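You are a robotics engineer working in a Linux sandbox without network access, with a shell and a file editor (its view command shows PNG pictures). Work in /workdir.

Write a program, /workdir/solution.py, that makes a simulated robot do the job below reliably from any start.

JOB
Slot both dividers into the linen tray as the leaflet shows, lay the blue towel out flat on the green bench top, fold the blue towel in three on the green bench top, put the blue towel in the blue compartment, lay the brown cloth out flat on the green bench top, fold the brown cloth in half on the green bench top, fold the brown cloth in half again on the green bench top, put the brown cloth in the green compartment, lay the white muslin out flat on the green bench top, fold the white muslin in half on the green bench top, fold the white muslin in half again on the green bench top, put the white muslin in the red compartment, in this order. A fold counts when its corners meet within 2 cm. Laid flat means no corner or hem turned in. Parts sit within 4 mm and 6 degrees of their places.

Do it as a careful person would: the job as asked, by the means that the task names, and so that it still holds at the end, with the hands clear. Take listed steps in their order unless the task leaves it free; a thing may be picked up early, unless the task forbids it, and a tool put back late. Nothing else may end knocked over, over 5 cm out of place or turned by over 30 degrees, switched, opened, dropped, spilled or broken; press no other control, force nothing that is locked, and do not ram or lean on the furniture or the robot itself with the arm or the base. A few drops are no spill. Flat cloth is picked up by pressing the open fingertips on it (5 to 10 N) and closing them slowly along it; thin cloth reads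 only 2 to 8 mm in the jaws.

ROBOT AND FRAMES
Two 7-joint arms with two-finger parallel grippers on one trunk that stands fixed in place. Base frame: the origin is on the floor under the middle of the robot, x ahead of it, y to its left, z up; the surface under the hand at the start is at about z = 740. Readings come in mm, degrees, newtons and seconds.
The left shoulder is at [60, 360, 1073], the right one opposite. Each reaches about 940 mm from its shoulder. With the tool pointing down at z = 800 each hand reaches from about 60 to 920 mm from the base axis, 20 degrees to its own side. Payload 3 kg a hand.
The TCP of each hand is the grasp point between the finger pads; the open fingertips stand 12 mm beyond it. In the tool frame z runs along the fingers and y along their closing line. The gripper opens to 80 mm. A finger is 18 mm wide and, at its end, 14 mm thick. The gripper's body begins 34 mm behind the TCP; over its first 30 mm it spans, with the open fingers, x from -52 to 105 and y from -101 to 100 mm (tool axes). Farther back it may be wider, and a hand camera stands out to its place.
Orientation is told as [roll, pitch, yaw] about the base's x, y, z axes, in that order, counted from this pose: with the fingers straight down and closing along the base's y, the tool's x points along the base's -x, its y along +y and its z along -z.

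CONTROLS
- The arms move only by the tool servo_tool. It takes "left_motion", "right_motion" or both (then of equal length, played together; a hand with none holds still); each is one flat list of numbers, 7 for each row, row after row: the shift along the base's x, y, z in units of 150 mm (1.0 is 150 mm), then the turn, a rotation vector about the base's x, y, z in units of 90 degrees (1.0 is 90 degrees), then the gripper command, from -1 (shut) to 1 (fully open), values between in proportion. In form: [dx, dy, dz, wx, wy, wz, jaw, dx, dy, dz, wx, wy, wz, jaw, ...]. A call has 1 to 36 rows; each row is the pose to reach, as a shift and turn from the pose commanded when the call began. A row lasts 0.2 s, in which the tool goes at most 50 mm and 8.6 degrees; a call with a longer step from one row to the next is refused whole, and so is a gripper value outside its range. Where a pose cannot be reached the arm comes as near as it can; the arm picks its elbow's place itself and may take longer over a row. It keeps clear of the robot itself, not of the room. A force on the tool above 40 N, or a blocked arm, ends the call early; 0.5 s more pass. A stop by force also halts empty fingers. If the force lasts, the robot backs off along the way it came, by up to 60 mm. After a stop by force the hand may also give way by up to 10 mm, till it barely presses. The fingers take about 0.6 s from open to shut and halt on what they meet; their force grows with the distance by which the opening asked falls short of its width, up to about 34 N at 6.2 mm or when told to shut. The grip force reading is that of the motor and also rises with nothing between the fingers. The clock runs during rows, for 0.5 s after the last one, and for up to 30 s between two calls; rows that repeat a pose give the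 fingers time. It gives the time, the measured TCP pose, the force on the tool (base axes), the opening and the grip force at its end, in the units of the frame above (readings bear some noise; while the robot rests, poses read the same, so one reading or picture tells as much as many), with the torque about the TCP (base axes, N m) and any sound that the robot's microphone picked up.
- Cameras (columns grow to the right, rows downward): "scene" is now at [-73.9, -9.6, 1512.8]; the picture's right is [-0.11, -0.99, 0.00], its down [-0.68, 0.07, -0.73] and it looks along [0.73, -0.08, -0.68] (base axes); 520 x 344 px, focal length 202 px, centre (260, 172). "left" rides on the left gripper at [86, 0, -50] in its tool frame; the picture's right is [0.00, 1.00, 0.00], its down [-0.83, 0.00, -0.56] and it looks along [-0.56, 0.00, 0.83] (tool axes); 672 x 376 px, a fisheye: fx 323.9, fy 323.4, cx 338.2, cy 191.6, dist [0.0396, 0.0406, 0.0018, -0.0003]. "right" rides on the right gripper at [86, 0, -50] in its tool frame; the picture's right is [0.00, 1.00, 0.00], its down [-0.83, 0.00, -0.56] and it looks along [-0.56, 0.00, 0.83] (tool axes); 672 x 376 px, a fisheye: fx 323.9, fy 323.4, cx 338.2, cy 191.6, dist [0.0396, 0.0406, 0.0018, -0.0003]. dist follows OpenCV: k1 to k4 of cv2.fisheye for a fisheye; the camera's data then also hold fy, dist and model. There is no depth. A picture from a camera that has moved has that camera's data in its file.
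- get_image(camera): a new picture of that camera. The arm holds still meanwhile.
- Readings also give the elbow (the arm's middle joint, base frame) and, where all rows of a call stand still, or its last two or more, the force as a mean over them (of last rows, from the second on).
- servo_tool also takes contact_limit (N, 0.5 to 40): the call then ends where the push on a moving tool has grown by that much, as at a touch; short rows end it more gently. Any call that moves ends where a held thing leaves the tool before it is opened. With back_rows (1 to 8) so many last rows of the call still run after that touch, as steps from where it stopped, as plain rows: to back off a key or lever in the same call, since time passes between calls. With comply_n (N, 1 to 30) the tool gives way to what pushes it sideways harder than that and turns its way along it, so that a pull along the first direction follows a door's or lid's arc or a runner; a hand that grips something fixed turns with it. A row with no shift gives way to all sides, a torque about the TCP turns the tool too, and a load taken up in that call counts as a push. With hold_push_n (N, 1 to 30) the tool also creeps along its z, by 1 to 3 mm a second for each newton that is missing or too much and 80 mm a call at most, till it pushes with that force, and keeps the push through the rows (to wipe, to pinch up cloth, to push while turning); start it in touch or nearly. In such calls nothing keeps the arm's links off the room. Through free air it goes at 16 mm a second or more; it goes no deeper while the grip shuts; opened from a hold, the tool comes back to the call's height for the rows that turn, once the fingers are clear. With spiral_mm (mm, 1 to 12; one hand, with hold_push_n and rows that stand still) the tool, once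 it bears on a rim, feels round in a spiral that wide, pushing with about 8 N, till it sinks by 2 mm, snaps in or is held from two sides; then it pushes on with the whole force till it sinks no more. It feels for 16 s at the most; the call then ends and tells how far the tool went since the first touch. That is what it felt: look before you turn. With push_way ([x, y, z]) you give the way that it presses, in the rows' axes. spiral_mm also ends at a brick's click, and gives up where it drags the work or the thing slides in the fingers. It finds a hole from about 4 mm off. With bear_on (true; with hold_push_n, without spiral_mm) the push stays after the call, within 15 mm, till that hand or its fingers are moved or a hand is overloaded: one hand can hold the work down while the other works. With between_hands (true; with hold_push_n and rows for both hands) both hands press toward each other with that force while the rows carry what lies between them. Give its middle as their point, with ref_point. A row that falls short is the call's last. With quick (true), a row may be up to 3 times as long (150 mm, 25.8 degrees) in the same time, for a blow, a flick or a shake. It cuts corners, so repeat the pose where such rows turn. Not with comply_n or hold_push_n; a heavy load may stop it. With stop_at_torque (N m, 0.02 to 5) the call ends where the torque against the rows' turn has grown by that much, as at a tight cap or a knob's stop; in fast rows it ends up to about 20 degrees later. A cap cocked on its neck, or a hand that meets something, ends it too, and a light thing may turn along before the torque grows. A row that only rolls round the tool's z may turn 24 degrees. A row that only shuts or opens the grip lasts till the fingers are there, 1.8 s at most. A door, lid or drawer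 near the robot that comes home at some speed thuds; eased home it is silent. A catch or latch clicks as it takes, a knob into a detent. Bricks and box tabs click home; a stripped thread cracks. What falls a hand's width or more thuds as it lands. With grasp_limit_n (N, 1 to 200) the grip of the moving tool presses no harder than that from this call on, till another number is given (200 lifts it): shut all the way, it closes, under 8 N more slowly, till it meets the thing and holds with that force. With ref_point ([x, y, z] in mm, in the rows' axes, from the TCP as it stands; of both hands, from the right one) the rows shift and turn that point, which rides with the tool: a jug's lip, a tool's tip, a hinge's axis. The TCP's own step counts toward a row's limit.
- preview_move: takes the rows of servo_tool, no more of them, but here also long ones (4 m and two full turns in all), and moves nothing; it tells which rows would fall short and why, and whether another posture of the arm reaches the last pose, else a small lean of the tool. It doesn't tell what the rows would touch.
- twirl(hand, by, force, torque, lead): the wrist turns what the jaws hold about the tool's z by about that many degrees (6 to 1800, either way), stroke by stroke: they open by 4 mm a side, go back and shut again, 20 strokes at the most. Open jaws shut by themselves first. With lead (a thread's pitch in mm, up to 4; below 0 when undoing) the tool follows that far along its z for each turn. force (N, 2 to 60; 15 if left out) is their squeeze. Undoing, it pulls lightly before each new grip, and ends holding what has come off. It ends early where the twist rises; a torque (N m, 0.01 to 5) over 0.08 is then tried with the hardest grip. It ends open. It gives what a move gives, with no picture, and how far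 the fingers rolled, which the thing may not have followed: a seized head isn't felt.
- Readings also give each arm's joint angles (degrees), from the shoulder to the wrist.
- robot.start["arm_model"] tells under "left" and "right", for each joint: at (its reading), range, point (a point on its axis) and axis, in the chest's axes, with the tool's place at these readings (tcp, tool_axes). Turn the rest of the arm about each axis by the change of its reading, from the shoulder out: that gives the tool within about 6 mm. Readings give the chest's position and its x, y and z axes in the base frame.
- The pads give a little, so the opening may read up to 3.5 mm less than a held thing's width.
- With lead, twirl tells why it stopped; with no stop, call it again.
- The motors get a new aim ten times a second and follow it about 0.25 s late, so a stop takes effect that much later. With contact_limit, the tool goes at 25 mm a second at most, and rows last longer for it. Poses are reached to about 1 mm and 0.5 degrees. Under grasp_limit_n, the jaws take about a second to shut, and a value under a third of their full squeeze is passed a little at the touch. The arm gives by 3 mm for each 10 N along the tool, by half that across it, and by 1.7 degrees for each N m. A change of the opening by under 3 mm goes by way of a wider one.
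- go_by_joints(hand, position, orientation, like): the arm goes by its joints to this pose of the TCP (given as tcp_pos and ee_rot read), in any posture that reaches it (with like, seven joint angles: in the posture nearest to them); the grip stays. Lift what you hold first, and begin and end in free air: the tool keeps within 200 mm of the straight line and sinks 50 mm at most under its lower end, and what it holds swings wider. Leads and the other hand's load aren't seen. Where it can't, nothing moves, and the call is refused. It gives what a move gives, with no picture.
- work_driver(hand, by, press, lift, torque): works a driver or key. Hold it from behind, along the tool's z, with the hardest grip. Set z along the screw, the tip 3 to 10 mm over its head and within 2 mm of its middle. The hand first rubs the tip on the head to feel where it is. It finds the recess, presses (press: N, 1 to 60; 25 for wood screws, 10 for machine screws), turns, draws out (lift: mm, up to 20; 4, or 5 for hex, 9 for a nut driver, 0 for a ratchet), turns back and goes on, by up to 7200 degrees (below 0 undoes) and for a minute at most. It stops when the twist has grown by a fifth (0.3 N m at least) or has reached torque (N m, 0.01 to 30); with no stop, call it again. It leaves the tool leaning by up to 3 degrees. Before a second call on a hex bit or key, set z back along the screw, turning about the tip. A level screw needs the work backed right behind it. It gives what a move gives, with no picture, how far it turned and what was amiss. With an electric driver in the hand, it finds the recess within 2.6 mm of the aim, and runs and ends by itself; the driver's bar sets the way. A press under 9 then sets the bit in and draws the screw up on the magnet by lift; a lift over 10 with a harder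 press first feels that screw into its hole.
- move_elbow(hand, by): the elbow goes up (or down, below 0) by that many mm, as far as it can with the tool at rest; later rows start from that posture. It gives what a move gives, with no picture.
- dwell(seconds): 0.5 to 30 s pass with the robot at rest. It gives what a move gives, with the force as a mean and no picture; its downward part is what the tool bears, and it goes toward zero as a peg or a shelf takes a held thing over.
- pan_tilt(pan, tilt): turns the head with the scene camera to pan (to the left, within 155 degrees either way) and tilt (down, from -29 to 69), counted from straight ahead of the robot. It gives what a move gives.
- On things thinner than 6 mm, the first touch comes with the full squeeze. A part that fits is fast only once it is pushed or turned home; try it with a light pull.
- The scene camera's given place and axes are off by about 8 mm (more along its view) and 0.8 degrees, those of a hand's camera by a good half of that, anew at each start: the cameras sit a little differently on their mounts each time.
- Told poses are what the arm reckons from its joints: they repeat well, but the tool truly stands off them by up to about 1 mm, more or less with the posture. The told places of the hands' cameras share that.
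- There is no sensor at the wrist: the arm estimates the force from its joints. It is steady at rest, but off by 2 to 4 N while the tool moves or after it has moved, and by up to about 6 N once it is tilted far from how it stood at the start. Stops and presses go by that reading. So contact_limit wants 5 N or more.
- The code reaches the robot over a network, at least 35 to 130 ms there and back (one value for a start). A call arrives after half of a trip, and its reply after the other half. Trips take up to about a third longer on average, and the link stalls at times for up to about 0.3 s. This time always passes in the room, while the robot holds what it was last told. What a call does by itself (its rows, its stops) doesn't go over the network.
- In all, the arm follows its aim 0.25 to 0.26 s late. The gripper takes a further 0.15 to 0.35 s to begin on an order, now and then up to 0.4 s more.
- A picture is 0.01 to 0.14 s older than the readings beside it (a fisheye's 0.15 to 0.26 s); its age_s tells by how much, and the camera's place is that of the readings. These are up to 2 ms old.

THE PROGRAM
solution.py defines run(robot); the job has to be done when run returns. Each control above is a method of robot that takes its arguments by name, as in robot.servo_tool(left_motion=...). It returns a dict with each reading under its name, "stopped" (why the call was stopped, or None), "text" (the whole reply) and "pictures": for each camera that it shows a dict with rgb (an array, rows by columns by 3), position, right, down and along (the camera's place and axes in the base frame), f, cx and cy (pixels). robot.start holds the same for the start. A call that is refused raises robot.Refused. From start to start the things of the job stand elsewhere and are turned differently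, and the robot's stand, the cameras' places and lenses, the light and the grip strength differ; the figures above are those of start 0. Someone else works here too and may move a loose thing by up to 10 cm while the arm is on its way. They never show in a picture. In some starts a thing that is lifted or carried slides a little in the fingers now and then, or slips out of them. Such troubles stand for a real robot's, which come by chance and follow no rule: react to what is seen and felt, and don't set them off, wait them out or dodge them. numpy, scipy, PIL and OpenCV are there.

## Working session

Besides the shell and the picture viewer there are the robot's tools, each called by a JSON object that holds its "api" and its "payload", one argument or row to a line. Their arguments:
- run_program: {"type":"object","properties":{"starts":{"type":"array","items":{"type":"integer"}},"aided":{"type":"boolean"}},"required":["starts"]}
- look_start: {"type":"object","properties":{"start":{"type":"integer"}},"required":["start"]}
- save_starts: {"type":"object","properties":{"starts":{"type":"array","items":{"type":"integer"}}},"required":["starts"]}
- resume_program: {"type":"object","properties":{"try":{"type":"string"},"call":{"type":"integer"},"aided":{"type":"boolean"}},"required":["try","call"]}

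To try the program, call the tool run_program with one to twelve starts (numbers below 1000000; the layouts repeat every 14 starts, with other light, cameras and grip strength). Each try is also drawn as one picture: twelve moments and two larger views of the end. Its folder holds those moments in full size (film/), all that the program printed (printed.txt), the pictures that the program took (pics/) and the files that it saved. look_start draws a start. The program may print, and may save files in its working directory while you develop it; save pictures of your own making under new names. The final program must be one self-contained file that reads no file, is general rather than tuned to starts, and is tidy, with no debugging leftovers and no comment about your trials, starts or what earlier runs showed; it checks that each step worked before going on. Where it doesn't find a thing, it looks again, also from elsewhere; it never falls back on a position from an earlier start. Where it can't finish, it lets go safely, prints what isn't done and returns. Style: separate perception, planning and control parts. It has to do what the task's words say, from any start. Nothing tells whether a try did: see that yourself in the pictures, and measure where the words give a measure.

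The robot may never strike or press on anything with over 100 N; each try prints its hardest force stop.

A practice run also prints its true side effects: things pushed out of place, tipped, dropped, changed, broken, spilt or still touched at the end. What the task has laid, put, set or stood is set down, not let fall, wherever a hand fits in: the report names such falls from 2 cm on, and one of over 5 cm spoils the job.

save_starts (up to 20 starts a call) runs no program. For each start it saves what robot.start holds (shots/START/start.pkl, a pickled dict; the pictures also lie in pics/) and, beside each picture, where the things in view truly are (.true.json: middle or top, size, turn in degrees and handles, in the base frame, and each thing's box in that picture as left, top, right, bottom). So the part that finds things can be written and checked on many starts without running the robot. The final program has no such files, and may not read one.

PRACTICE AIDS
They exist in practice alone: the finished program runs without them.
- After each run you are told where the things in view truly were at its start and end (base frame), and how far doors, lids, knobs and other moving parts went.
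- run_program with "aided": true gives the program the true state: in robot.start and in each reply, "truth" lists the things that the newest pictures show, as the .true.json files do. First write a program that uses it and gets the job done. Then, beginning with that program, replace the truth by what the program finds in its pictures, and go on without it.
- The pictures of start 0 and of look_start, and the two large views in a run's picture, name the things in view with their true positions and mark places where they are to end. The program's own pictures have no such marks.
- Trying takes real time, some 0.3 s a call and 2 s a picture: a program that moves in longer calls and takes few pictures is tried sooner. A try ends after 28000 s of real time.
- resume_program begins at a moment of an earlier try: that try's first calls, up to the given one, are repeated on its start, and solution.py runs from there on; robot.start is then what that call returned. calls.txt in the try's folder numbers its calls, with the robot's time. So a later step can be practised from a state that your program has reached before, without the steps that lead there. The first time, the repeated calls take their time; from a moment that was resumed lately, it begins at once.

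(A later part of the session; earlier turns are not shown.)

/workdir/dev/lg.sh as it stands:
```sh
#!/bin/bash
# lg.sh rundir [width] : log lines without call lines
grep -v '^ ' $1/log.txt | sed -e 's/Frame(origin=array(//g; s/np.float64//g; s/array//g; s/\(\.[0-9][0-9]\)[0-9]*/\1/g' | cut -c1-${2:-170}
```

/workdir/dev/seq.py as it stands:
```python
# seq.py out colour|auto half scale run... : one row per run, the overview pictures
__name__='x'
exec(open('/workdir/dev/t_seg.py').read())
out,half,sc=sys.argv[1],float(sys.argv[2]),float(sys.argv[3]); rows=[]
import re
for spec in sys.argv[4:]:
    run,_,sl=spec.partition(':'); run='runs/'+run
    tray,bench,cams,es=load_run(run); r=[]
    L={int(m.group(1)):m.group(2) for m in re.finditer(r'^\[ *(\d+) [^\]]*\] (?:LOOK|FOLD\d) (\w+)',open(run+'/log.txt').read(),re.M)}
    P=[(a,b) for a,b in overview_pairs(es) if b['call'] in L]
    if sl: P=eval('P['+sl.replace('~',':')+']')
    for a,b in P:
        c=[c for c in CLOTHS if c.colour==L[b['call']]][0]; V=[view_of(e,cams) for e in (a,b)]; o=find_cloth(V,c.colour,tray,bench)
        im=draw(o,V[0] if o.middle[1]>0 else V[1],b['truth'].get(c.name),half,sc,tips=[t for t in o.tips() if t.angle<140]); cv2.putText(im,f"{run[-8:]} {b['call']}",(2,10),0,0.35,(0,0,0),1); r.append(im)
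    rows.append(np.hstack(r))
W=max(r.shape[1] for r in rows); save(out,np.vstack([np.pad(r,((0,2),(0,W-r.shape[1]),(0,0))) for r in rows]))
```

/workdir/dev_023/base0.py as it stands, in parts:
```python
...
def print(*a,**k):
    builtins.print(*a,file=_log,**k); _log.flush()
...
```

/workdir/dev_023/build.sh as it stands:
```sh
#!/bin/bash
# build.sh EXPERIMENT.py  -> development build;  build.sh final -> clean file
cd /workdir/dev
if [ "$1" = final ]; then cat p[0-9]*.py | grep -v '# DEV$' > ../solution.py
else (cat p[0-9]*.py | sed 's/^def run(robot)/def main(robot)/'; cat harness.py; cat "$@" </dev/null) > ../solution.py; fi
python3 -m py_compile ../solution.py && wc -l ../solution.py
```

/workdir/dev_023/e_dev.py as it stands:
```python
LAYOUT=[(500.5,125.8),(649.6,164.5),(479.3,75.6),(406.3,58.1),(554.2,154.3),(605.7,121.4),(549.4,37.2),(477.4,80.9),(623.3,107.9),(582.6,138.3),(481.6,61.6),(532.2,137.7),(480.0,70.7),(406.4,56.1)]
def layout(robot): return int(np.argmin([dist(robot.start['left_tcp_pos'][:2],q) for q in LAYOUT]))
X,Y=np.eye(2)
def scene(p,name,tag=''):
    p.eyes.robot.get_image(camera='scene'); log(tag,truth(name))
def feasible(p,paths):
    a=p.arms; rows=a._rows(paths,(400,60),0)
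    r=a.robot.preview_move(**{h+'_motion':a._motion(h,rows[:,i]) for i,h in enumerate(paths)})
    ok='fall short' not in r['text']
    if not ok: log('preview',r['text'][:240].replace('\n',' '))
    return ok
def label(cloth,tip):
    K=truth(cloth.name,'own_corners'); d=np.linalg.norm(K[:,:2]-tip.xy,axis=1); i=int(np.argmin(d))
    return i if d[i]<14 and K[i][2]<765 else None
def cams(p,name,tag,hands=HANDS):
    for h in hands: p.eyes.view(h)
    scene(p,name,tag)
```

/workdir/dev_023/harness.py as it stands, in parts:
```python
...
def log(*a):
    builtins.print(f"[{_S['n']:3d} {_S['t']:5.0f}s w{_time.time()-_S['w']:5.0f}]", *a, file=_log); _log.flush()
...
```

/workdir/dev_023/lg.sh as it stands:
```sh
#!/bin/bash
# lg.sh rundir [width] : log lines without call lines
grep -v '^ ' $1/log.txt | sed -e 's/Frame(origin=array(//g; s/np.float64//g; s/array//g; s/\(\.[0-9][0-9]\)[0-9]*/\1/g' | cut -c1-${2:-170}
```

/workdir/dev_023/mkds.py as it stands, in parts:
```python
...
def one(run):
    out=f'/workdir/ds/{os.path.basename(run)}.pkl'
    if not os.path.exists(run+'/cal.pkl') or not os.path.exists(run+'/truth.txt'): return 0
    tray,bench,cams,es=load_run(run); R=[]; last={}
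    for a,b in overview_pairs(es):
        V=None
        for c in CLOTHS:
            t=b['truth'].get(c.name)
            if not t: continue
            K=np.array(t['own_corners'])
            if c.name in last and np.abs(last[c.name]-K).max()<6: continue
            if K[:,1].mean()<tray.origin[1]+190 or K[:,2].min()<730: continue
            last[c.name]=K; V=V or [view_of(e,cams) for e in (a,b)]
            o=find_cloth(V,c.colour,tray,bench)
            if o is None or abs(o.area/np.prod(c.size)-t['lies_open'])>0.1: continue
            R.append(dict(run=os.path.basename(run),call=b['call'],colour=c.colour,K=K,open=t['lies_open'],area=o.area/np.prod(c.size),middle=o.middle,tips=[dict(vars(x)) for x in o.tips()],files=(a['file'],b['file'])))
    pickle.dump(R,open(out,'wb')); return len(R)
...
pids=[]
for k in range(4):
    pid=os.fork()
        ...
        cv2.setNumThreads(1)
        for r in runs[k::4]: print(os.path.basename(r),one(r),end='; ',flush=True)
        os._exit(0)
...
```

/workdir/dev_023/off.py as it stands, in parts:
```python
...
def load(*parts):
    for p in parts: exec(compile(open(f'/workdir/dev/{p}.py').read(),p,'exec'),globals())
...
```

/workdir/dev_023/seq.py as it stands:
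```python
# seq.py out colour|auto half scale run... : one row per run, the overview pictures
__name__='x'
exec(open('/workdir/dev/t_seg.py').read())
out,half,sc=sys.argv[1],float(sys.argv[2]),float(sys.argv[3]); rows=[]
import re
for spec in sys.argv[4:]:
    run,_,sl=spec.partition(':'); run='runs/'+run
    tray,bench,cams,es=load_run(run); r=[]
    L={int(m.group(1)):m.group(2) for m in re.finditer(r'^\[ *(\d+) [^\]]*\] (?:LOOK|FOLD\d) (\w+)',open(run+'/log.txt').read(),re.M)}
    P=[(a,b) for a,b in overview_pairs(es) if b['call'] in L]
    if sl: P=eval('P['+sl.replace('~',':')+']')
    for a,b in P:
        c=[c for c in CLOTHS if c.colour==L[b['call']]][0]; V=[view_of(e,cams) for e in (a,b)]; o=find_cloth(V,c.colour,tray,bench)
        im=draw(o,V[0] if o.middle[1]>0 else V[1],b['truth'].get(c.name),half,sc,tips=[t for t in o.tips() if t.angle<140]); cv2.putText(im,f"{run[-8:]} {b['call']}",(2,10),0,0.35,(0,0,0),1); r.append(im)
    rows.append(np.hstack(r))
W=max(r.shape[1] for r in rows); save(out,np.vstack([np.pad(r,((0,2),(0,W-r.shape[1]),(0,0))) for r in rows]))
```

```bash
cd /workdir; cat dev/t_seg.py dev/ds.py; for i in 1 7 10; do echo == $i; dev/lg.sh runs/023_start$i 200 | grep -v 'tips\|pinch\|tray\|rough\|fine\|entered\|sunk' | head -50; done
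```

```text
exec(open('/workdir/dev/ds.py').read()); load('p0_head','p1_geom','p2a_view','p2b_tray','p2c_cloth')
def draw(o,view,truth=None,half=190,sc=1.0,tips=None,centre=None):
    c=o.middle if centre is None else centre
    g=Grid.around(c,half,1/sc); im=view.sample(g.points(741))[0]; im=np.ascontiguousarray(np.clip(im*min(1.6,150/np.median(im)),0,255).astype('uint8')[::-1,::-1])
    P=lambda xy:(int(round((c[1]+half-xy[1])*sc))-1,int(round((c[0]+half-xy[0])*sc))-1)
    for q in o.rim[::3]: cv2.circle(im,P(q),0,(255,0,0),-1)
    for k,t in enumerate(o.tips() if tips is None else tips):
        cv2.line(im,P(t.xy),P(t.xy+15*t.inward),(255,255,0),1); cv2.putText(im,f'{t.angle:.0f}' if not t.chance else f'{t.chance*100:.0f}%',P(t.xy-14*t.inward+[0,10]),0,0.35,(0,0,0),1)
    if truth:
        for k,q in enumerate(truth['own_corners']): cv2.circle(im,P(q),4,(255,0,255) if q[2]<746 else (0,255,255),1); cv2.putText(im,str(k),P(np.array(q[:2])+[3,-5]),0,0.35,(255,0,255),1)
    return im
if __name__=='__main__':
  rows=[]
  for run in ('011_start10','011_start4','011_start9'):
    tray,bench,cams,es=load_run('runs/'+run); a,b=overview_pairs(es)[0]
    V=[view_of(e,cams) for e in (a,b)]; r=[]
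    for c in CLOTHS:
        t0=time.time(); o=find_cloth(V,c.colour,tray,bench); T=o.tips(); print(run,c.name,o.area,time.time()-t0)
        for t in T: print('   ',t.xy.round(),round(t.angle),round(t.bluntness,1),t.runs,round(t.mottle,3),round(t.parallax,1),round(min(dist(t.xy,q[:2]) for q in b['truth'][c.name]['own_corners'])))
        r.append(draw(o,V[0] if o.middle[1]>0 else V[1],b['truth'][c.name],160,1.2))
    rows.append(np.hstack(r))
  save('v/m.png',np.vstack(rows))
exec(open('/workdir/dev/off.py').read())
def load_run(run):
    """-> tray, bench, list of (call, cam, View, truth)"""
    t,b,c=pickle.load(open(f'{run}/cal.pkl','rb'))
    cams={}
    for h in c: cams[h]=Camera(); cams[h].__dict__.update(c[h])
    files=[f for f in sorted(glob.glob(f'{run}/pics/*.png'),key=lambda f:int(os.path.basename(f).split('_')[0])) if not os.path.basename(f).startswith('000')]
    lines=[l.split(' ',2) for l in open(f'{run}/truth.txt')] if os.path.exists(f'{run}/truth.txt') else []
    out=[]
    if lines and len(files)>len(lines): files=files[-len(lines):]
    for i,f in enumerate(files):
        cam=f[:-4].split('_')[-1]
        tr=json.loads(lines[i][2]) if i<len(lines) else {}
        out.append(dict(file=f,call=int(lines[i][0]) if i<len(lines) else -1,cam=cam,truth=tr))
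    return Frame(**t),Frame(**b),cams,out
def view_of(e,cams,op=80): return View(pic(e['file']),cams[e['cam']],op)
def overview_pairs(es):
    P=[]
    for a,b in zip(es,es[1:]):
        if a['cam']=='left' and b['cam']=='right':
            pa=json.load(open(a['file'][:-4]+'.json'))['position']; pb=json.load(open(b['file'][:-4]+'.json'))['position']
            if abs(pa[2]-pb[2])<40 and abs(pa[0]-pb[0])<70 and 200<pa[1]-pb[1]<450: P.append((a,b))
    return P
== 1
[  0     0s w    0] LAYOUT 1 False 180.0
[ 13    12s w   24] survey [ 755.6, -473.8]), yaw=(-0.07)) [540.4, 494.1]), yaw=(-0.04)) 0.12 [([-1.1, -4.1, -0.6, -0.4, -0.2, -0.5,  0.3, -0.1]), ([ 5.9, -2.5, -3.1, -0.6,  0.2,  0.3,  0. , -0. ])]
[ 31    45s w   74] SEATED {'centre': [760.0, -474.0, 767.0], 'yaw': -90.0, 'tilt': 0}
[ 48    76s w  122] SEATED {'centre': [759.0, -387.0, 767.0], 'yaw': 0.0, 'tilt': 0}
[ 51    78s w  127] LOOK brown area 0.35 [737.3 157. ] yaw -18.7 [195.5 188.7 210.6  98. ] gaps [ 1.2 34.1 23.7  7. ] wavy 37 ([[821, 200, 741], [735, 267, 767], [635, 155, 741], [835, 87, 742]], 0.38
[ 64   101s w  181] LOOK brown area 0.22 [880.1 395.7] yaw -4.5 [130.5 167.6 101.1 158.4] gaps [31.6 20.3  8.8 10.8] wavy 23 ([[898, 451, 741], [804, 375, 741], [808, 422, 754], [909, 346, 741]], 0.21
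[ 67   103s w  185] LOOK blue area 0.27 [710.3 -98.5] yaw 24.2 [214.9 163.1 237.4 200.8] gaps [73.1 19.3 12.1 15.5] wavy 74 ([[780, 25, 743], [694, -36, 741], [650, -92, 775], [830, -178, 741]], 0.29,
[ 67   103s w  185] ACT 0.53 ('turn', -73)
[ 67   103s w  185] shove [-22.1 109.2] -73 right [ 722. -110.]
[ 75   117s w  217] LOOK blue area 0.29 [681.2  10.6] yaw 20.3 [188.1 268.2 225.9 108.7] gaps [14.1 14.1 33.7  8.4] wavy 51 ([[828, 0, 742], [721, 51, 741], [682, 69, 765], [646, -125, 741]], 0.3, 799
[ 76   117s w  217] ACT 0.47 ('pair', [None, 3], -1.0)
[ 82   137s w  269] taut 267 True 588 [2.6, 3.1] ([[688, -107, 799], [653, 159, 823], [693, 137, 1153], [668, -154, 1159]], 0.08, 1181.0)
[ 88   148s w  307] LOOK blue area 0.86 [757.8  15.5] yaw 4.7 [294.5 362.7 291.4 361.1] gaps [7.6 1.9 1.9 5. ] wavy 4 ([[951, -115, 742], [919, 177, 744], [617, 135, 743], [619, -153, 753]], 0.86, 758
[ 88   148s w  307] shove [34.9  2.9] 0 left [828.  30.]
[ 96   158s w  325] LOOK blue area 0.86 [761.7  17. ] yaw 3.9 [291.7 366.4 294.  357.7] gaps [5.9 1.7 2.4 4.1] wavy 5 ([[955, -114, 742], [923, 179, 744], [622, 135, 743], [622, -150, 752]], 0.86, 757
[ 96   158s w  325] shove [-34.9  -2.4] 0 right [612.   0.]
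[104   168s w  344] LOOK blue area 0.86 [728.4  15.1] yaw 3.1 [293.  368.8 291.5 355.8] gaps [5.5 2.9 2.6 2.5] wavy 5 ([[922, -116, 741], [891, 176, 744], [587, 135, 743], [588, -152, 752]], 0.86, 758
[104   168s w  344] shove [35.3  0. ] 0 left [800.  28.]
[114   184s w  367] LOOK blue area 0.86 [762.   14.1] yaw 3.7 [290.9 365.7 293.4 358.8] gaps [6.1 1.2 2.8 3.2] wavy 4 ([[954, -119, 742], [925, 174, 744], [623, 134, 743], [620, -151, 752]], 0.86, 757
[115   184s w  367] ACT 0.45 ('pair', [None, None], -1.0)
[122   202s w  411] taut 255 True 588 [3.9, 3.1] ([[672, -145, 829], [656, 145, 833], [679, 137, 1148], [670, -149, 1162]], 0.08, 1182.0)
[128   213s w  461] LOOK blue area 0.86 [736.9   1. ] yaw 0.8 [295.4 357.4 295.3 361.6] gaps [7.7 7.9 3.2 3.6] wavy 4 ([[916, -148, 741], [912, 147, 744], [601, 136, 743], [584, -146, 748]], 0.86, 765
[128   213s w  461] ACT 0.39 ('turn', 89)
[128   213s w  461] shove [-37.2  -1.3] 89 left [738.   2.]
[136   227s w  506] LOOK blue area 0.57 [707.2   3.5] yaw 28.6 [251.8 336.1 232.2 264.7] gaps [16.9 21.5  3.   8. ] wavy 27 ([[893, 22, 742], [716, 192, 744], [600, 56, 745], [692, -192, 741]], 0.58, 
[137   227s w  507] ACT 0.54 ('pair', [1, None], -1.0)
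[143   244s w  567] taut 333 False 588 [2.3, 2.6] ([[669, 200, 907], [670, 176, 1172], [669, -151, 1161], [707, -133, 898]], 0.09, 1185.0)
[149   254s w  606] LOOK blue area 0.85 [702.8   9.8] yaw 2.6 [360.3 288.6 362.2 292.8] gaps [ 7.   0.6 19.4  3.5] wavy 23 ([[839, 196, 741], [552, 178, 745], [565, -146, 743], [839, -173, 769]], 0.84
[150   254s w  606] ACT 0.49 ('pair', [1, None], -1.0)
[156   267s w  643] taut 329 False 588 [2.3, 3.4] ([[655, 195, 917], [669, 170, 1161], [667, -153, 1167], [709, -145, 914]], 0.09, 1184.0)
[162   278s w  676] LOOK blue area 0.87 [695.4   4.5] yaw 2.2 [360.7 288.6 374.9 293.4] gaps [11.   0.9  9.3  3.8] wavy 7 ([[834, 192, 741], [549, 177, 741], [558, -143, 744], [838, -147, 748]], 0.86,
[162   278s w  676] shove [90.  0.] 0 left [734.   8.]
[170   289s w  696] LOOK blue area 0.83 [777.2   7.7] yaw 1.1 [333.7 280.  380.2 295.2] gaps [ 7.8  3.7 13.3  4.9] wavy 10 ([[921, 188, 741], [633, 175, 741], [631, -117, 743], [907, -150, 749]], 0.83
[171   289s w  696] ACT 0.48 ('pair', [1, None], -1.0)
[178   308s w  743] taut 329 False 588 [7.8, 3.4] ([[662, 188, 908], [667, 168, 1154], [667, -149, 1174], [703, -138, 913]], 0.07, 1188.0)
[184   318s w  772] LOOK blue area 0.87 [700.8   1. ] yaw 1.7 [360.1 286.5 370.6 297.2] gaps [13.6  3.1  7.9  4. ] wavy 9 ([[842, 186, 741], [557, 173, 741], [557, -149, 741], [839, -149, 745]], 0.87,
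[184   318s w  772] shove [  0.9 -35. ] 0 right [ 704. -152.]
[192   329s w  790] LOOK blue area 0.88 [702.1 -30.4] yaw 0.5 [366.2 288.5 375.7 294.5] gaps [ 7.6  1.4 12.5  2.5] wavy 8 ([[848, 154, 741], [557, 150, 741], [557, -173, 741], [839, -182, 746]], 0.87,
[192   329s w  790] shove [ 1.3 35. ] 0 left [702. 126.]
[200   340s w  809] LOOK blue area 0.87 [704.3   4.9] yaw 0.0 [367.3 287.6 373.4 292.5] gaps [7.8 1.6 9.7 2.8] wavy 5 ([[850, 187, 741], [558, 182, 741], [557, -139, 741], [840, -148, 745]], 0.87, 761
[200   340s w  809] ACT 0.49 ('turn', 89)
[200   340s w  809] shove [-4.6 -5.5] 89 left [704.   6.]
[208   355s w  849] LOOK blue area 0.58 [692.7  -4.8] yaw 36.9 [249.  268.  309.3 254.1] gaps [23.1  9.  13.7 13.4] wavy 24 ([[703, 191, 741], [513, -24, 735], [631, -159, 741], [858, -9, 747]], 0.6, 
[209   355s w  850] ACT 0.56 ('pair', [0, None], -1.0)
[216   376s w  920] taut 450 False 588 [2.3, 3.6] ([[669, 240, 1171], [669, 37, 995], [669, -219, 1158], [685, -75, 979]], 0.14, 1182.0)
[222   387s w  952] LOOK blue area 0.52 [639.1  33.1] yaw -3.2 [457.  298.2 507.4  65.2] gaps [  1.6   8.5 153.4  36.9] wavy 97 ([[564, 264, 741], [743, 56, 758], [541, -169, 763], [776, -50, 749]], 0
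[222   387s w  952] shove [90.  0.] 0 left [706.   8.]
[230   398s w  975] LOOK blue area 0.53 [728.6  29.9] yaw -8.5 [457.2 315.8 519.3  67. ] gaps [  1.1   8.8 171.1  43.6] wavy 105 ([[658, 273, 742], [833, 55, 758], [618, -162, 770], [861, -57, 749]], 
[231   398s w  975] ACT 0.43 ('pair', [0, 1], 1.0)
[239   422s w 1032] taut 238 True 588 [3.4, 2.1] ([[679, 152, 1158], [669, -137, 1159], [678, -75, 779], [672, -8, 857]], 0.08, 1178.0)
== 7
[  0     0s w    0] LAYOUT 7 False 0.0
[ 13    12s w   28] survey [ 756.6, -574. ]), yaw=(0.04)) [539.9, 393.2]), yaw=(0.03)) 0.12 [([-2.1, -1.3, -3.3,  0.3, -0.3,  0. ,  0.2, -0.3]), ([-1.7,  3.3, -2.4,  0.1, -0.2,  0.1,  0.1, -0.1])]
[ 31    45s w   75] SEATED {'centre': [760.0, -574.0, 767.0], 'yaw': -90.0, 'tilt': 0}
[ 46    76s w  124] SETBACK the short divider did not find its slots
[ 68   113s w  180] SEATED {'centre': [761.0, -490.0, 767.0], 'yaw': 0.0, 'tilt': 0}
[ 71   116s w  186] LOOK blue area 0.27 [ 680.9 -188. ] yaw 9.1 [212.9 185.7 233.4 173.2] gaps [73.  17.5 12.9 22.2] wavy 80 ([[747, -75, 741], [673, -130, 741], [632, -197, 789], [798, -273, 741]], 0
[ 81   134s w  235] LOOK brown area 0.36 [782.3  37.7] yaw -1.2 [129.5 204.2 241.8 168.8] gaps [56.9 18.8 31.1  4.5] wavy 62 ([[875, 88, 741], [774, 151, 767], [690, 49, 741], [888, -59, 742]], 0.38, 
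[ 81   134s w  235] ACT 0.53 ('turn', -62)
[ 81   134s w  235] shove [-102.8 -103.2] -62 left [758.  26.]
[ 89   148s w  266] LOOK brown area 0.46 [724.4 -40. ] yaw 27.4 [216.2 285.1  95.6 211.3] gaps [28.7 20.6  3.7  2.5] wavy 43 ([[862, 7, 742], [726, 55, 762], [649, 51, 741], [680, -191, 743]], 0.49, 7
[ 90   148s w  267] ACT 0.72 ('pair', [2, 3], -1.0)
[ 96   164s w  294] taut 239 True 588 [2.0, 2.4] ([[672, -209, 787], [679, 52, 791], [667, 64, 1011], [669, -205, 1016]], 0.06, 1036.0)
[102   174s w  321] LOOK brown area 0.89 [693.9 -76.9] yaw -1.9 [274.  254.2 269.9 248.9] gaps [4.7 7.2 2.9 3.7] wavy 3 ([[815, -221, 744], [817, 51, 743], [584, 60, 741], [586, -203, 741]], 0.9, 753.
[102   174s w  321] shove [35.  -1.4] 0 right [790. -78.]
[110   184s w  339] LOOK brown area 0.90 [726.6 -78.2] yaw -1.1 [270.  255.7 267.  254.4] gaps [4.5 8.7 2.5 3.4] wavy 4 ([[848, -223, 744], [851, 51, 743], [613, 58, 741], [619, -203, 741]], 0.91, 753
[110   184s w  339] shove [35.  -1.4] 0 right [824. -84.]
[118   195s w  360] LOOK brown area 0.90 [761.2 -77.4] yaw 0.0 [271.1 253.6 269.1 258.5] gaps [4.7 6.5 2.5 5.6] wavy 4 ([[882, -222, 744], [884, 51, 743], [645, 58, 741], [653, -203, 741]], 0.92, 753.
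[119   195s w  361] ACT 0.54 ('pair', [2, 3], -1.0)
[126   212s w  401] taut 239 True 588 [2.0, 2.7] ([[674, -228, 820], [675, 37, 806], [676, 69, 1009], [668, -189, 1021]], 0.08, 1035.0)
[132   222s w  427] LOOK brown area 0.85 [678.7 -83.8] yaw -6.5 [274.4 245.  270.6 233.4] gaps [9.8 8.  3.7 4.2] wavy 10 ([[785, -233, 742], [802, 38, 743], [595, 64, 742], [555, -193, 748]], 0.86, 76
[132   222s w  427] ACT 0.55 ('turn', -176)
[132   222s w  427] shove [21.1 15.1] -176 right [678. -86.]
[142   241s w  472] LOOK brown area 0.87 [706.1 -67.8] yaw 4.8 [272.5 251.1 274.3 236.8] gaps [4.7 4.8 3.  6.3] wavy 6 ([[575, 62, 742], [597, -209, 743], [833, -198, 741], [798, 56, 744]], 0.87, 759.
[143   241s w  473] ACT 0.71 ('pair', [0, 1], -1.0)
[150   258s w  536] taut 237 True 588 [2.0, 2.4] ([[662, 66, 1014], [664, -198, 1011], [654, -208, 797], [650, 49, 810]], 0.09, 1035.0)
[156   268s w  572] LOOK brown area 0.93 [690.  -72.3] yaw 2.8 [277.2 254.6 272.1 268.4] gaps [ 8.7  4.2  3.9 14.2] wavy 8 ([[553, 61, 741], [560, -201, 741], [818, -213, 741], [802, 48, 741]], 0.93, 
[156   268s w  572] FLAT 3 ([[553, 61, 741], [560, -201, 741], [818, -213, 741], [802, 48, 741]], 0.93, 755.0)
[156   268s w  572] overhang short 44.4 turn -2.8 [ 552.4   68.9  566.1 -207.9]
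[156   268s w  572] shove [-44.4   0. ] -3 right [588. -70.]
[164   279s w  597] LOOK brown area 0.84 [661.5 -73.1] yaw 0.0 [273.7 231.  270.6 242.5] gaps [ 2.9  2.5  3.5 14.7] wavy 9 ([[515, 68, 735], [519, -199, 716], [771, -217, 741], [765, 43, 741]], 0.95, 
[164   279s w  597] overhang short 3.6 turn -0.4 [ 517.7   74.8  519.7 -202.4]
[168   289s w  615] clamp {'left': (1.4, ([512.4,  57.6, 741.5])), 'right': (0.0, ([ 512.6, -185.2,  742.3]))}
[170   293s w  623] overhang short 11.6 turn -0.4 [ 517.7   74.8  519.7 -202.4]
[170   293s w  623] shove [-11.6   0. ] 0 right [572. -68.]
[178   305s w  644] LOOK brown area 0.80 [655.8 -72.5] yaw 0.0 [275.2 219.9 269.5 230.9] gaps [ 2.5  2.6  3.7 14.3] wavy 8 ([[522, 67, 716], [518, -200, 709], [760, -216, 741], [753, 44, 741]], 0.9, 7
[178   305s w  644] overhang short 0.2 turn -0.5 [ 505.9   75.   508.7 -202.2]
[183   322s w  677] clamp {'left': (0.0, ([512.8,  58.1, 742.7])), 'right': (0.0, ([ 512.1, -184.6,  743.1]))}
[185   326s w  684] SETBACK the fingers missed its hem
[189   332s w  693] LOOK brown area 0.79 [655.3 -72.4] yaw 0.0 [275.2 219.1 269.2 229.8] gaps [ 3.6  4.   3.7 14.3] wavy 8 ([[518, 66, 720], [523, -194, 705], [760, -216, 741], [753, 44, 741]], 0.9, 7
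[189   332s w  693] shove [90.  0.] 0 right [740. -76.]
[197   343s w  713] LOOK brown area 0.96 [720.4 -74.1] yaw -2.2 [275.7 273.8 269.6 273.2] gaps [ 7.9  6.8  4.8 18. ] wavy 13 ([[590, 65, 743], [579, -199, 746], [847, -218, 741], [832, 41, 743]], 0.97
[198   343s w  714] ACT 0.6 ('pair', [0, 1], -1.0)
[204   355s w  740] taut 234 True 588 [2.0, 2.4] ([[660, 66, 1013], [669, -200, 1021], [666, -217, 800], [654, 43, 810]], 0.09, 1040.0)
[210   365s w  765] LOOK brown area 0.93 [689.6 -73.9] yaw 0.0 [276.3 258.5 275.5 263. ] gaps [ 8.3  9.1  5.8 14.3] wavy 8 ([[561, 64, 741], [562, -199, 741], [814, -216, 741], [803, 47, 741]], 0.93, 
[210   365s w  765] ACT 0.44 ('turn', 178)
[210   365s w  765] shove [10.5  3.8] 178 right [690. -74.]
[220   384s w  803] LOOK brown area 0.88 [699.  -69.7] yaw -12.2 [272.4 232.  271.3 274.7] gaps [ 8.3 17.6  4.5 13.3] wavy 11 ([[766, -234, 741], [856, 14, 741], [607, 94, 741], [572, -163, 741]], 0.8
[221   384s w  804] ACT 0.4 ('pair', [2, 3], -1.0)
[227   396s w  831] taut 243 True 588 [2.0, 2.0] ([[666, -222, 807], [673, 42, 795], [666, 67, 1009], [669, -193, 1023]], 0.08, 1046.0)
[233   406s w  858] LOOK brown area 0.89 [687.5 -78.3] yaw -6.0 [275.9 258.2 274.9 240.7] gaps [ 2.6 14.7  6.9  5.1] wavy 9 ([[803, -220, 745], [813, 44, 747], [590, 65, 741], [573, -191, 741]], 0.9, 
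== 10
[  0     0s w    0] LAYOUT 10 True 0.0
[ 13    12s w   25] survey [ 755.4, -576.1]), yaw=(-0.04)) [539.6, 395.1]), yaw=(-0.00)) 0.14 [([-0.3, -0.4, -3.5, -0.9,  0. , -0.3,  0.2,  0.1]), ([-2.7, -3.2, -0.6, -0.6, -0.3,  0.2,  0. , -0.1])]
[ 31    45s w   67] SEATED {'centre': [760.0, -576.0, 767.0], 'yaw': -90.0, 'tilt': 0}
[ 48    76s w  111] SEATED {'centre': [759.0, -488.0, 767.0], 'yaw': 0.0, 'tilt': 0}
[ 51    79s w  116] LOOK blue area 0.24 [ 626.4 -173.5] yaw -7.4 [199.  171.9 237.8 167.8] gaps [61.3 21.2 19.  21.7] wavy 76 ([[707, -63, 742], [617, -109, 741], [588, -194, 785], [688, -234, 741]], 
[ 62   103s w  201] LOOK brown area 0.32 [725.2  62.4] yaw 9.4 [104.  176.9 233.7 158.2] gaps [36.4  1.3 33.7 13.3] wavy 37 ([[802, 107, 741], [715, 141, 772], [626, 65, 741], [825, -15, 742]], 0.34, 
[ 75   121s w  250] LOOK brown area 0.24 [879.3 266.7] yaw -21.4 [144.3 120.9 128.3 182.9] gaps [37.4  0.5 24.4 17.7] wavy 24 ([[904, 272, 741], [833, 313, 774], [783, 253, 741], [929, 253, 743]], 0.2
[ 81   125s w  259] LOOK white area 0.33 [713.3 296.2] yaw 30.2 [155.1 177.6 159.8 213.9] gaps [11.9 27.1 59.  21.4] wavy 59 ([[767, 334, 741], [712, 359, 741], [592, 333, 742], [772, 222, 741]], 0.33
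[ 81   125s w  259] ACT 0.23 ('drag', 3)
[ 92   147s w  307] LOOK white area 0.57 [673.1 -94. ] yaw -25.9 [312.9 152.2 194.7 252.4] gaps [31.2 11.9 12.5  6.1] wavy 17 ([[750, -150, 757], [665, -230, 741], [681, -150, 747], [702, 84, 748]], 0
[ 93   147s w  308] ACT 0.62 ('pair', [None, None], 1.0)
[ 99   160s w  346] taut 211 True 498 [2.0, 2.5] ([[657, -206, 1021], [701, -180, 857], [601, 5, 801], [670, 57, 1034]], 0.17, 1041.0)
[105   170s w  378] LOOK white area 0.35 [ 603.9 -108.3] yaw 0.0 [216.9 107.7 216.  146.7] gaps [ 2.   2.8 12.  20.1] wavy 20 ([[518, -173, 596], [637, -213, 753], [610, 13, 742], [505, 74, 661]], 0.4
[105   170s w  378] shove [90.  0.] 0 right [ 642. -102.]
[113   181s w  400] LOOK white area 0.62 [646.5 -98.9] yaw 0.0 [241.1 192.9 207.  240.6] gaps [ 2.   3.1 11.1 18. ] wavy 14 ([[515, -182, 680], [724, -213, 754], [694, 15, 742], [514, 66, 739]], 0.74,
[113   181s w  400] shove [90.  0.] 0 right [ 726. -108.]
[121   192s w  417] LOOK white area 0.82 [701.9 -93.9] yaw -11.2 [251.6 277.  203.  278.5] gaps [ 7.2  4.4 10.1 15.1] wavy 15 ([[547, -186, 746], [808, -214, 754], [776, 14, 742], [598, 65, 747]], 0.8
[122   192s w  417] ACT 0.62 ('pair', [3, 0], -1.0)
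[128   203s w  445] taut 223 True 498 [2.2, 2.2] ([[668, -202, 1033], [677, -172, 799], [671, 71, 792], [660, 70, 1028]], 0.08, 1038.0)
[134   213s w  479] LOOK white area 0.66 [635.1 -59.3] yaw 0.0 [268.6 183.2 273.  191.8] gaps [ 8.1  4.8 10.2  6.1] wavy 4 ([[521, -188, 666], [713, -186, 753], [726, 78, 744], [529, 64, 679]], 0.75, 
[134   213s w  479] shove [90.  0.] 0 right [700. -58.]
[142   224s w  508] LOOK white area 0.96 [679.1 -61.3] yaw 0.0 [259.4 271.6 277.8 279.9] gaps [ 3.3  3.1 12.2  8.1] wavy 6 ([[541, -194, 751], [800, -186, 753], [811, 77, 744], [544, 60, 744]], 0.96, 
[142   224s w  508] shove [90.  0.] 0 right [770. -60.]
[152   240s w  543] LOOK white area 0.97 [766.3 -61.6] yaw -1.7 [260.9 279.7 279.1 277.5] gaps [ 4.8  8.6 10.9  7. ] wavy 7 ([[629, -195, 751], [889, -187, 753], [899, 78, 744], [633, 60, 744]], 0.95,
[152   240s w  543] FLAT 2 ([[629, -195, 751], [889, -187, 753], [899, 78, 744], [633, 60, 744]], 0.95, 756.0)
[152   240s w  543] overhang short 112.8 turn 1.7 [ 631.    65.   623.3 -195.8]
[152   240s w  543] shove [-112.8    0. ] 2 right [656. -62.]
[160   252s w  571] LOOK white area 0.89 [668.  -61.3] yaw 0.0 [266.1 253.4 274.6 253.7] gaps [ 4.1  4.  10.7  5.4] wavy 7 ([[523, -199, 751], [782, -185, 753], [787, 79, 744], [521, 56, 743]], 0.96, 
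[160   252s w  571] overhang short 2.1 turn 0.6 [ 518.    61.4  515.  -199.5]
[164   262s w  587] clamp {'left': (0.0, ([511.9,  45.3, 742.4])), 'right': (1.4, ([ 511.2, -182.7,  742.5]))}
[166   265s w  591] overhang short 10.1 turn 0.6 [ 518.    61.4  515.  -199.5]
[166   265s w  591] shove [-10.1   0. ] 1 right [570. -62.]
[174   276s w  612] LOOK white area 0.87 [664.6 -61.8] yaw 0.0 [270.8 244.6 274.2 248.5] gaps [ 6.8  3.4 10.4  7. ] wavy 9 ([[512, -199, 745], [774, -186, 753], [781, 77, 745], [516, 56, 741]], 0.96, 
[174   276s w  612] overhang short 3.1 turn 1.5 [ 512.8   63.1  506.2 -197.7]
[174   276s w  612] shove [-3.1  0. ] 1 right [570. -62.]
[182   286s w  630] LOOK white area 0.86 [662.5 -61.5] yaw 0.0 [269.7 244.5 276.4 240.8] gaps [ 6.7  3.  12.5  5.8] wavy 9 ([[511, -201, 743], [772, -184, 753], [774, 80, 745], [510, 54, 737]], 0.96, 
[182   286s w  630] overhang short -0.7 turn -0.2 [ 505.4   57.3  506.2 -203.7]
[187   304s w  660] clamp {'left': (0.0, ([511.2,  39.9, 742.1])), 'right': (0.0, ([ 511.2, -187.2,  742.2]))}
[189   308s w  664] SETBACK the fingers missed its hem
[193   312s w  671] LOOK white area 0.86 [662.6 -61. ] yaw 0.0 [270.4 244.5 275.3 240.8] gaps [ 7.7  2.9 10.8  5.8] wavy 8 ([[515, -200, 750], [772, -184, 753], [774, 80, 744], [512, 55, 740]], 0.96, 
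[193   312s w  671] shove [90.  0.] 0 right [756. -62.]
[201   323s w  692] LOOK white area 0.97 [734. -63.] yaw 0.3 [260.6 278.1 280.9 279. ] gaps [ 7.2 12.5 11.1  9.6] wavy 8 ([[606, -199, 755], [860, -184, 753], [863, 81, 744], [599, 54, 741]], 0.96, 75
[201   323s w  692] FLAT 0 ([[606, -199, 755], [860, -184, 753], [863, 81, 744], [599, 54, 741]], 0.96, 755.0)
[201   323s w  692] overhang short 80.5 turn -0.3 [ 594.5   58.7  595.7 -201.9]
[201   323s w  692] shove [-80.5   0. ] 0 right [622. -66.]
[209   334s w  711] LOOK white area 0.90 [669.5 -59.8] yaw 0.0 [268.2 258.9 274.3 254.6] gaps [ 5.4  4.1 10.2  7.6] wavy 7 ([[533, -200, 755], [787, -180, 753], [786, 83, 744], [523, 54, 741]], 0.96, 
[209   334s w  711] overhang short 5.3 turn -1.0 [ 517.8   57.5  522.2 -203.1]
[209   334s w  711] shove [-5.3  0. ] -1 right [570. -64.]
[217   344s w  725] LOOK white area 0.89 [667.5 -59.8] yaw 0.0 [268.1 254.7 274.3 250.9] gaps [ 4.8  3.3 10.9  5.7] wavy 6 ([[529, -199, 754], [784, -181, 753], [785, 82, 744], [522, 56, 741]], 0.97, 
[217   344s w  725] overhang short 1.4 turn -0.8 [ 514.2   57.   518.  -203.6]
```

```bash
cd /workdir; sed -i 's/middle=o.middle,tips=/middle=o.middle,rim=o.rim,top=t.get("top_z"),tips=/; s/range(4):$/range(2):/; s/runs\[k::4\]/runs[k::2]/' dev/mkds.py; dev/build.sh e_dev.py e_j.py; time python3 dev/mkds.py '011_*' '012_*' '015_*' '023_*'
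```

```text
1923 ../solution.py
011_start2 3; 011_start10 4; 011_start9 3; 011_start4 3; 012_start1 10; 012_start0 10; 012_start11 7; 012_start10 9; 012_start3 11; 012_start2 10; 012_start5 9; 012_start4 7; 012_start7 10; 012_start6 9; 012_start8 9; 012_start9 10; 015_start0 8; 015_start1 6; 015_start10 11; 015_start11 14; 015_start2 8; 015_start4 3; 015_start3 8; 015_start5 12; 015_start7 3; 015_start6 18; 015_start8 7; 015_start9 15; 023_start0 15; 023_start1 21; 023_start10 17; 023_start2 12; 023_start11 19; 023_start4 19; 023_start3 21; 023_start6 10; 023_start5 22; 023_start8 17; 023_start7 17; 023_start9 14; 
real	0m28.442s
user	0m47.022s
sys	0m4.109s
```

```bash
cd /workdir; python3 dev/seq.py v/m.png 240 0.42 '023_start1:2~11' '023_start3:2~11' '023_start4:2~11' '023_start5:2~11' '023_start7:1~10' '023_start8:1~10' '023_start9:2~11' '023_start11:2~11'
```

```text
(no output)
```

View /workdir/v/m.png

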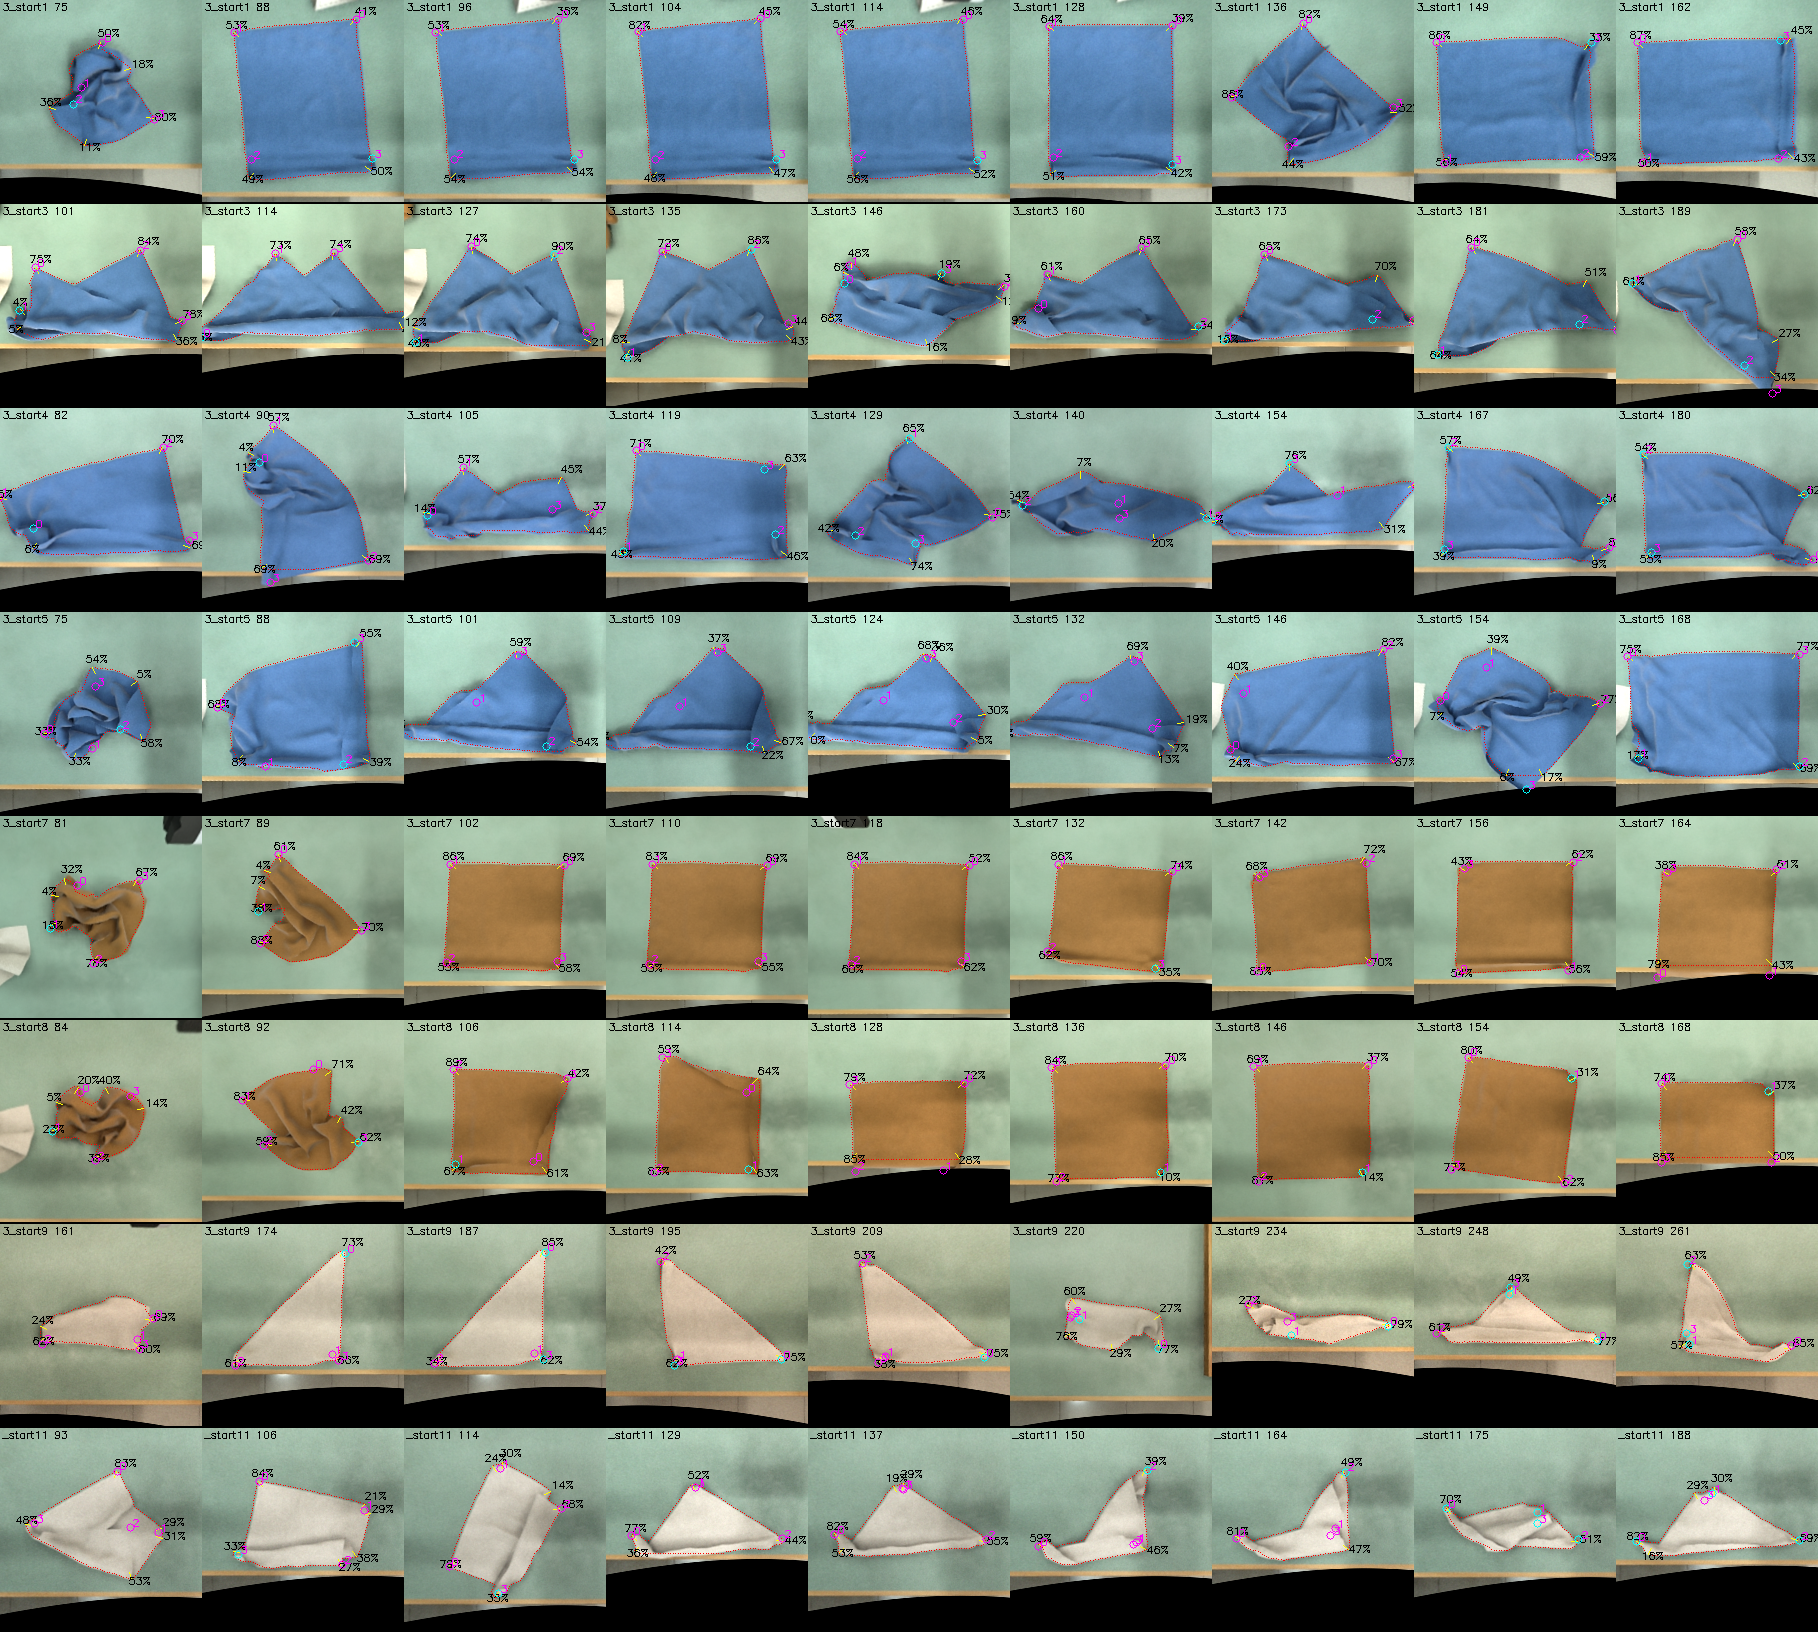

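```bash
cd /workdir; python3 dev/t_tip.py; cat > dev/t_pair.py <<'E'
import pickle,glob,numpy as np,itertools
from scipy.optimize import minimize
R=[r for f in sorted(glob.glob('/workdir/ds/*.pkl')) for r in pickle.load(open(f,'rb'))]
SIZE={'blue':(415.,297.),'brown':(277.,277.),'white':(277.,277.)}
def lab(r,t,tol=16):
    d=np.linalg.norm(r['K'][:,:2]-t['xy'],axis=1); i=d.argmin(); return i if d[i]<tol else None
def odds(t):
    return (np.interp(t['angle'], (42, 60, 88, 110, 150), (2.7, 0.7, 1.7, 0.9, -2.0)) - 0.2 * min(t['bluntness'], 6) - 0.8 * np.log(12 * t['mottle'] + 0.25) - 0.5 * np.log1p(t['parallax']))
sig=lambda x:1/(1+np.exp(-x))
def rows(r):
    T=[t for t in r['tips'] if t['angle']<145]; rim=r['rim']; n=len(rim); S=SIZE[r['colour']]; c=[sig(odds(t)) for t in T]
    for i,j in itertools.combinations(range(len(T)),2):
        a,b=T[i],T[j]; ch=np.linalg.norm(a['xy']-b['xy'])
        if ch<110: continue
        u=(b['xy']-a['xy'])/ch; nrm=np.array([-u[1],u[0]])
        arcs=[rim[a['index']:b['index']+1],np.vstack([rim[b['index']:],rim[:a['index']+1]])]
        bet=[max(c[i+1:j],default=0),max(c[:i]+c[j+1:],default=0)]
        off=[(arcs[0]-a['xy'])@-nrm,(arcs[1]-a['xy'])@nrm]   # outward positive
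        k=int(np.argmin([o.max() for o in off]))
        bulge,notch=off[k].max(),-off[k].min(); other=off[1-k].max()
        nom=min(S,key=lambda s:abs(ch+6-s))
        la,lb=lab(r,a),lab(r,b); both=la is not None and lb is not None and la!=lb
        lean=[np.degrees(np.arccos(np.clip(a['inward']@u,-1,1))),np.degrees(np.arccos(np.clip(-b['inward']@u,-1,1)))]
        yield dict(r=r,hem=both and (la-lb)%2==1,diag=both and (la-lb)%2==0,oa=odds(a),ob=odds(b),ch=ch,miss=ch+6-nom,bulge=bulge,notch=notch,other=other,bet=min(bet),betk=bet[k],S=S,lean=lean,arc=len(arcs[k])*2,share=r['area'],a=a,b=b)
D=[d for r in R if r['open']<0.93 for d in rows(r)]
def feats(d):
    dev=max(d['bulge'],d['notch']); L=lambda o:np.log(sig(o))
    return [1,L(d['oa'])+L(d['ob']),np.exp(-(d['miss']/14)**2-(dev/22)**2),np.log1p(d['bulge']/15),np.log1p(d['notch']/15),d['bet'],max(d['ch']-d['S'][0],0)/20,min(abs(d['miss']),60)/60*d['share'],np.exp(-(dev/12)**2),min(min(d['lean']),40)/40, d['ch']/d['S'][0], d['share']]
N='1 logc nominal bulge notch between long miss*share straight lean chord share'.split()
def fit(X,y,l=0.2): return minimize(lambda w:np.logaddexp(0,-(2*y-1)*(X@w)).sum()+l*w[1:]@w[1:],np.zeros(X.shape[1])).x
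def cv(X,y):
    g=np.array([int(d['r']['run'].split('start')[1])%4 for d in D]); p=np.zeros(len(y))
    for k in range(4): p[g==k]=sig(X[g==k]@fit(X[g!=k],y[g!=k]))
    return p,-np.mean(y*np.log(p)+(1-y)*np.log(1-p))
if __name__=='__main__':
    X=np.array([feats(d) for d in D]); y=np.array([d['hem'] for d in D],float); print(len(D),y.mean(),np.mean([d['diag'] for d in D]))
    print(dict(zip(N,fit(X,y).round(2)))); p,ll=cv(X,y); print('ll',ll)
    for k in range(1,len(N)): print(N[k],round(cv(np.delete(X,k,1),y)[1]-ll,4),end='; ')
    print()
    for lo,hi in ((0,.42),(.42,.6),(.6,.8),(.8,.93)):
        S={}
        for d,q in zip(D,p):
            if lo<=d['r']['open']<hi: S.setdefault(id(d['r']),[]).append((q,d['hem'],d['diag']))
        B=[max(v) for v in S.values()]; print(lo,hi,len(S),'any',np.mean([any(x[1] for x in v) for v in S.values()]).round(2),'top',np.mean(B,0).round(2))
E
python3 dev/t_pair.py
```

```text
441 1924 0.4158004158004158
{'1': np.float64(1.95), '|a-88|': np.float64(-1.01), 'a>110': np.float64(-1.61), 'a<60': np.float64(4.41), 'blunt': np.float64(-0.37), 'runmin': np.float64(-0.05), 'runmax': np.float64(-0.27), 'mottle': np.float64(-0.93), 'parallax': np.float64(-0.49), 'radius': np.float64(0.05)}
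logloss 0.5095697182347928
0 0.05 183 0.09
0.05 0.15 284 0.1
0.15 0.3 298 0.24
0.3 0.5 375 0.33
0.5 0.7 388 0.57
0.7 0.85 284 0.81
0.85 1 112 0.97
0 0.42 236 visible corners [  7  50 108  53  18] top1,top2 [0.82 0.6 ]
0.42 0.6 66 visible corners [ 3  4 26 26  7] top1,top2 [0.82 0.7 ]
0.6 0.88 52 visible corners [ 0  4 20 15 13] top1,top2 [0.85 0.65]
3643 0.1394455119407082 0.06423277518528685
{'1': np.float64(1.41), 'logc': np.float64(0.94), 'nominal': np.float64(1.49), 'bulge': np.float64(-1.1), 'notch': np.float64(0.19), 'between': np.float64(-2.73), 'long': np.float64(-3.44), 'miss*share': np.float64(0.12), 'straight': np.float64(-1.02), 'lean': np.float64(-1.8), 'chord': np.float64(0.56), 'share': np.float64(2.1)}
ll 0.2830672275452023
logc 0.0353; nominal -0.001; bulge 0.0032; notch 0.0002; between 0.0075; long 0.0134; miss*share -0.0016; straight 0.0008; lean 0.0049; chord 0.0003; share 0.0018; 
0 0.42 236 any 0.67 top [0.35 0.39 0.04]
0.42 0.6 66 any 0.79 top [0.56 0.48 0.17]
0.6 0.8 30 any 0.9 top [0.63 0.5  0.  ]
0.8 0.93 43 any 0.91 top [0.76 0.84 0.  ]
```

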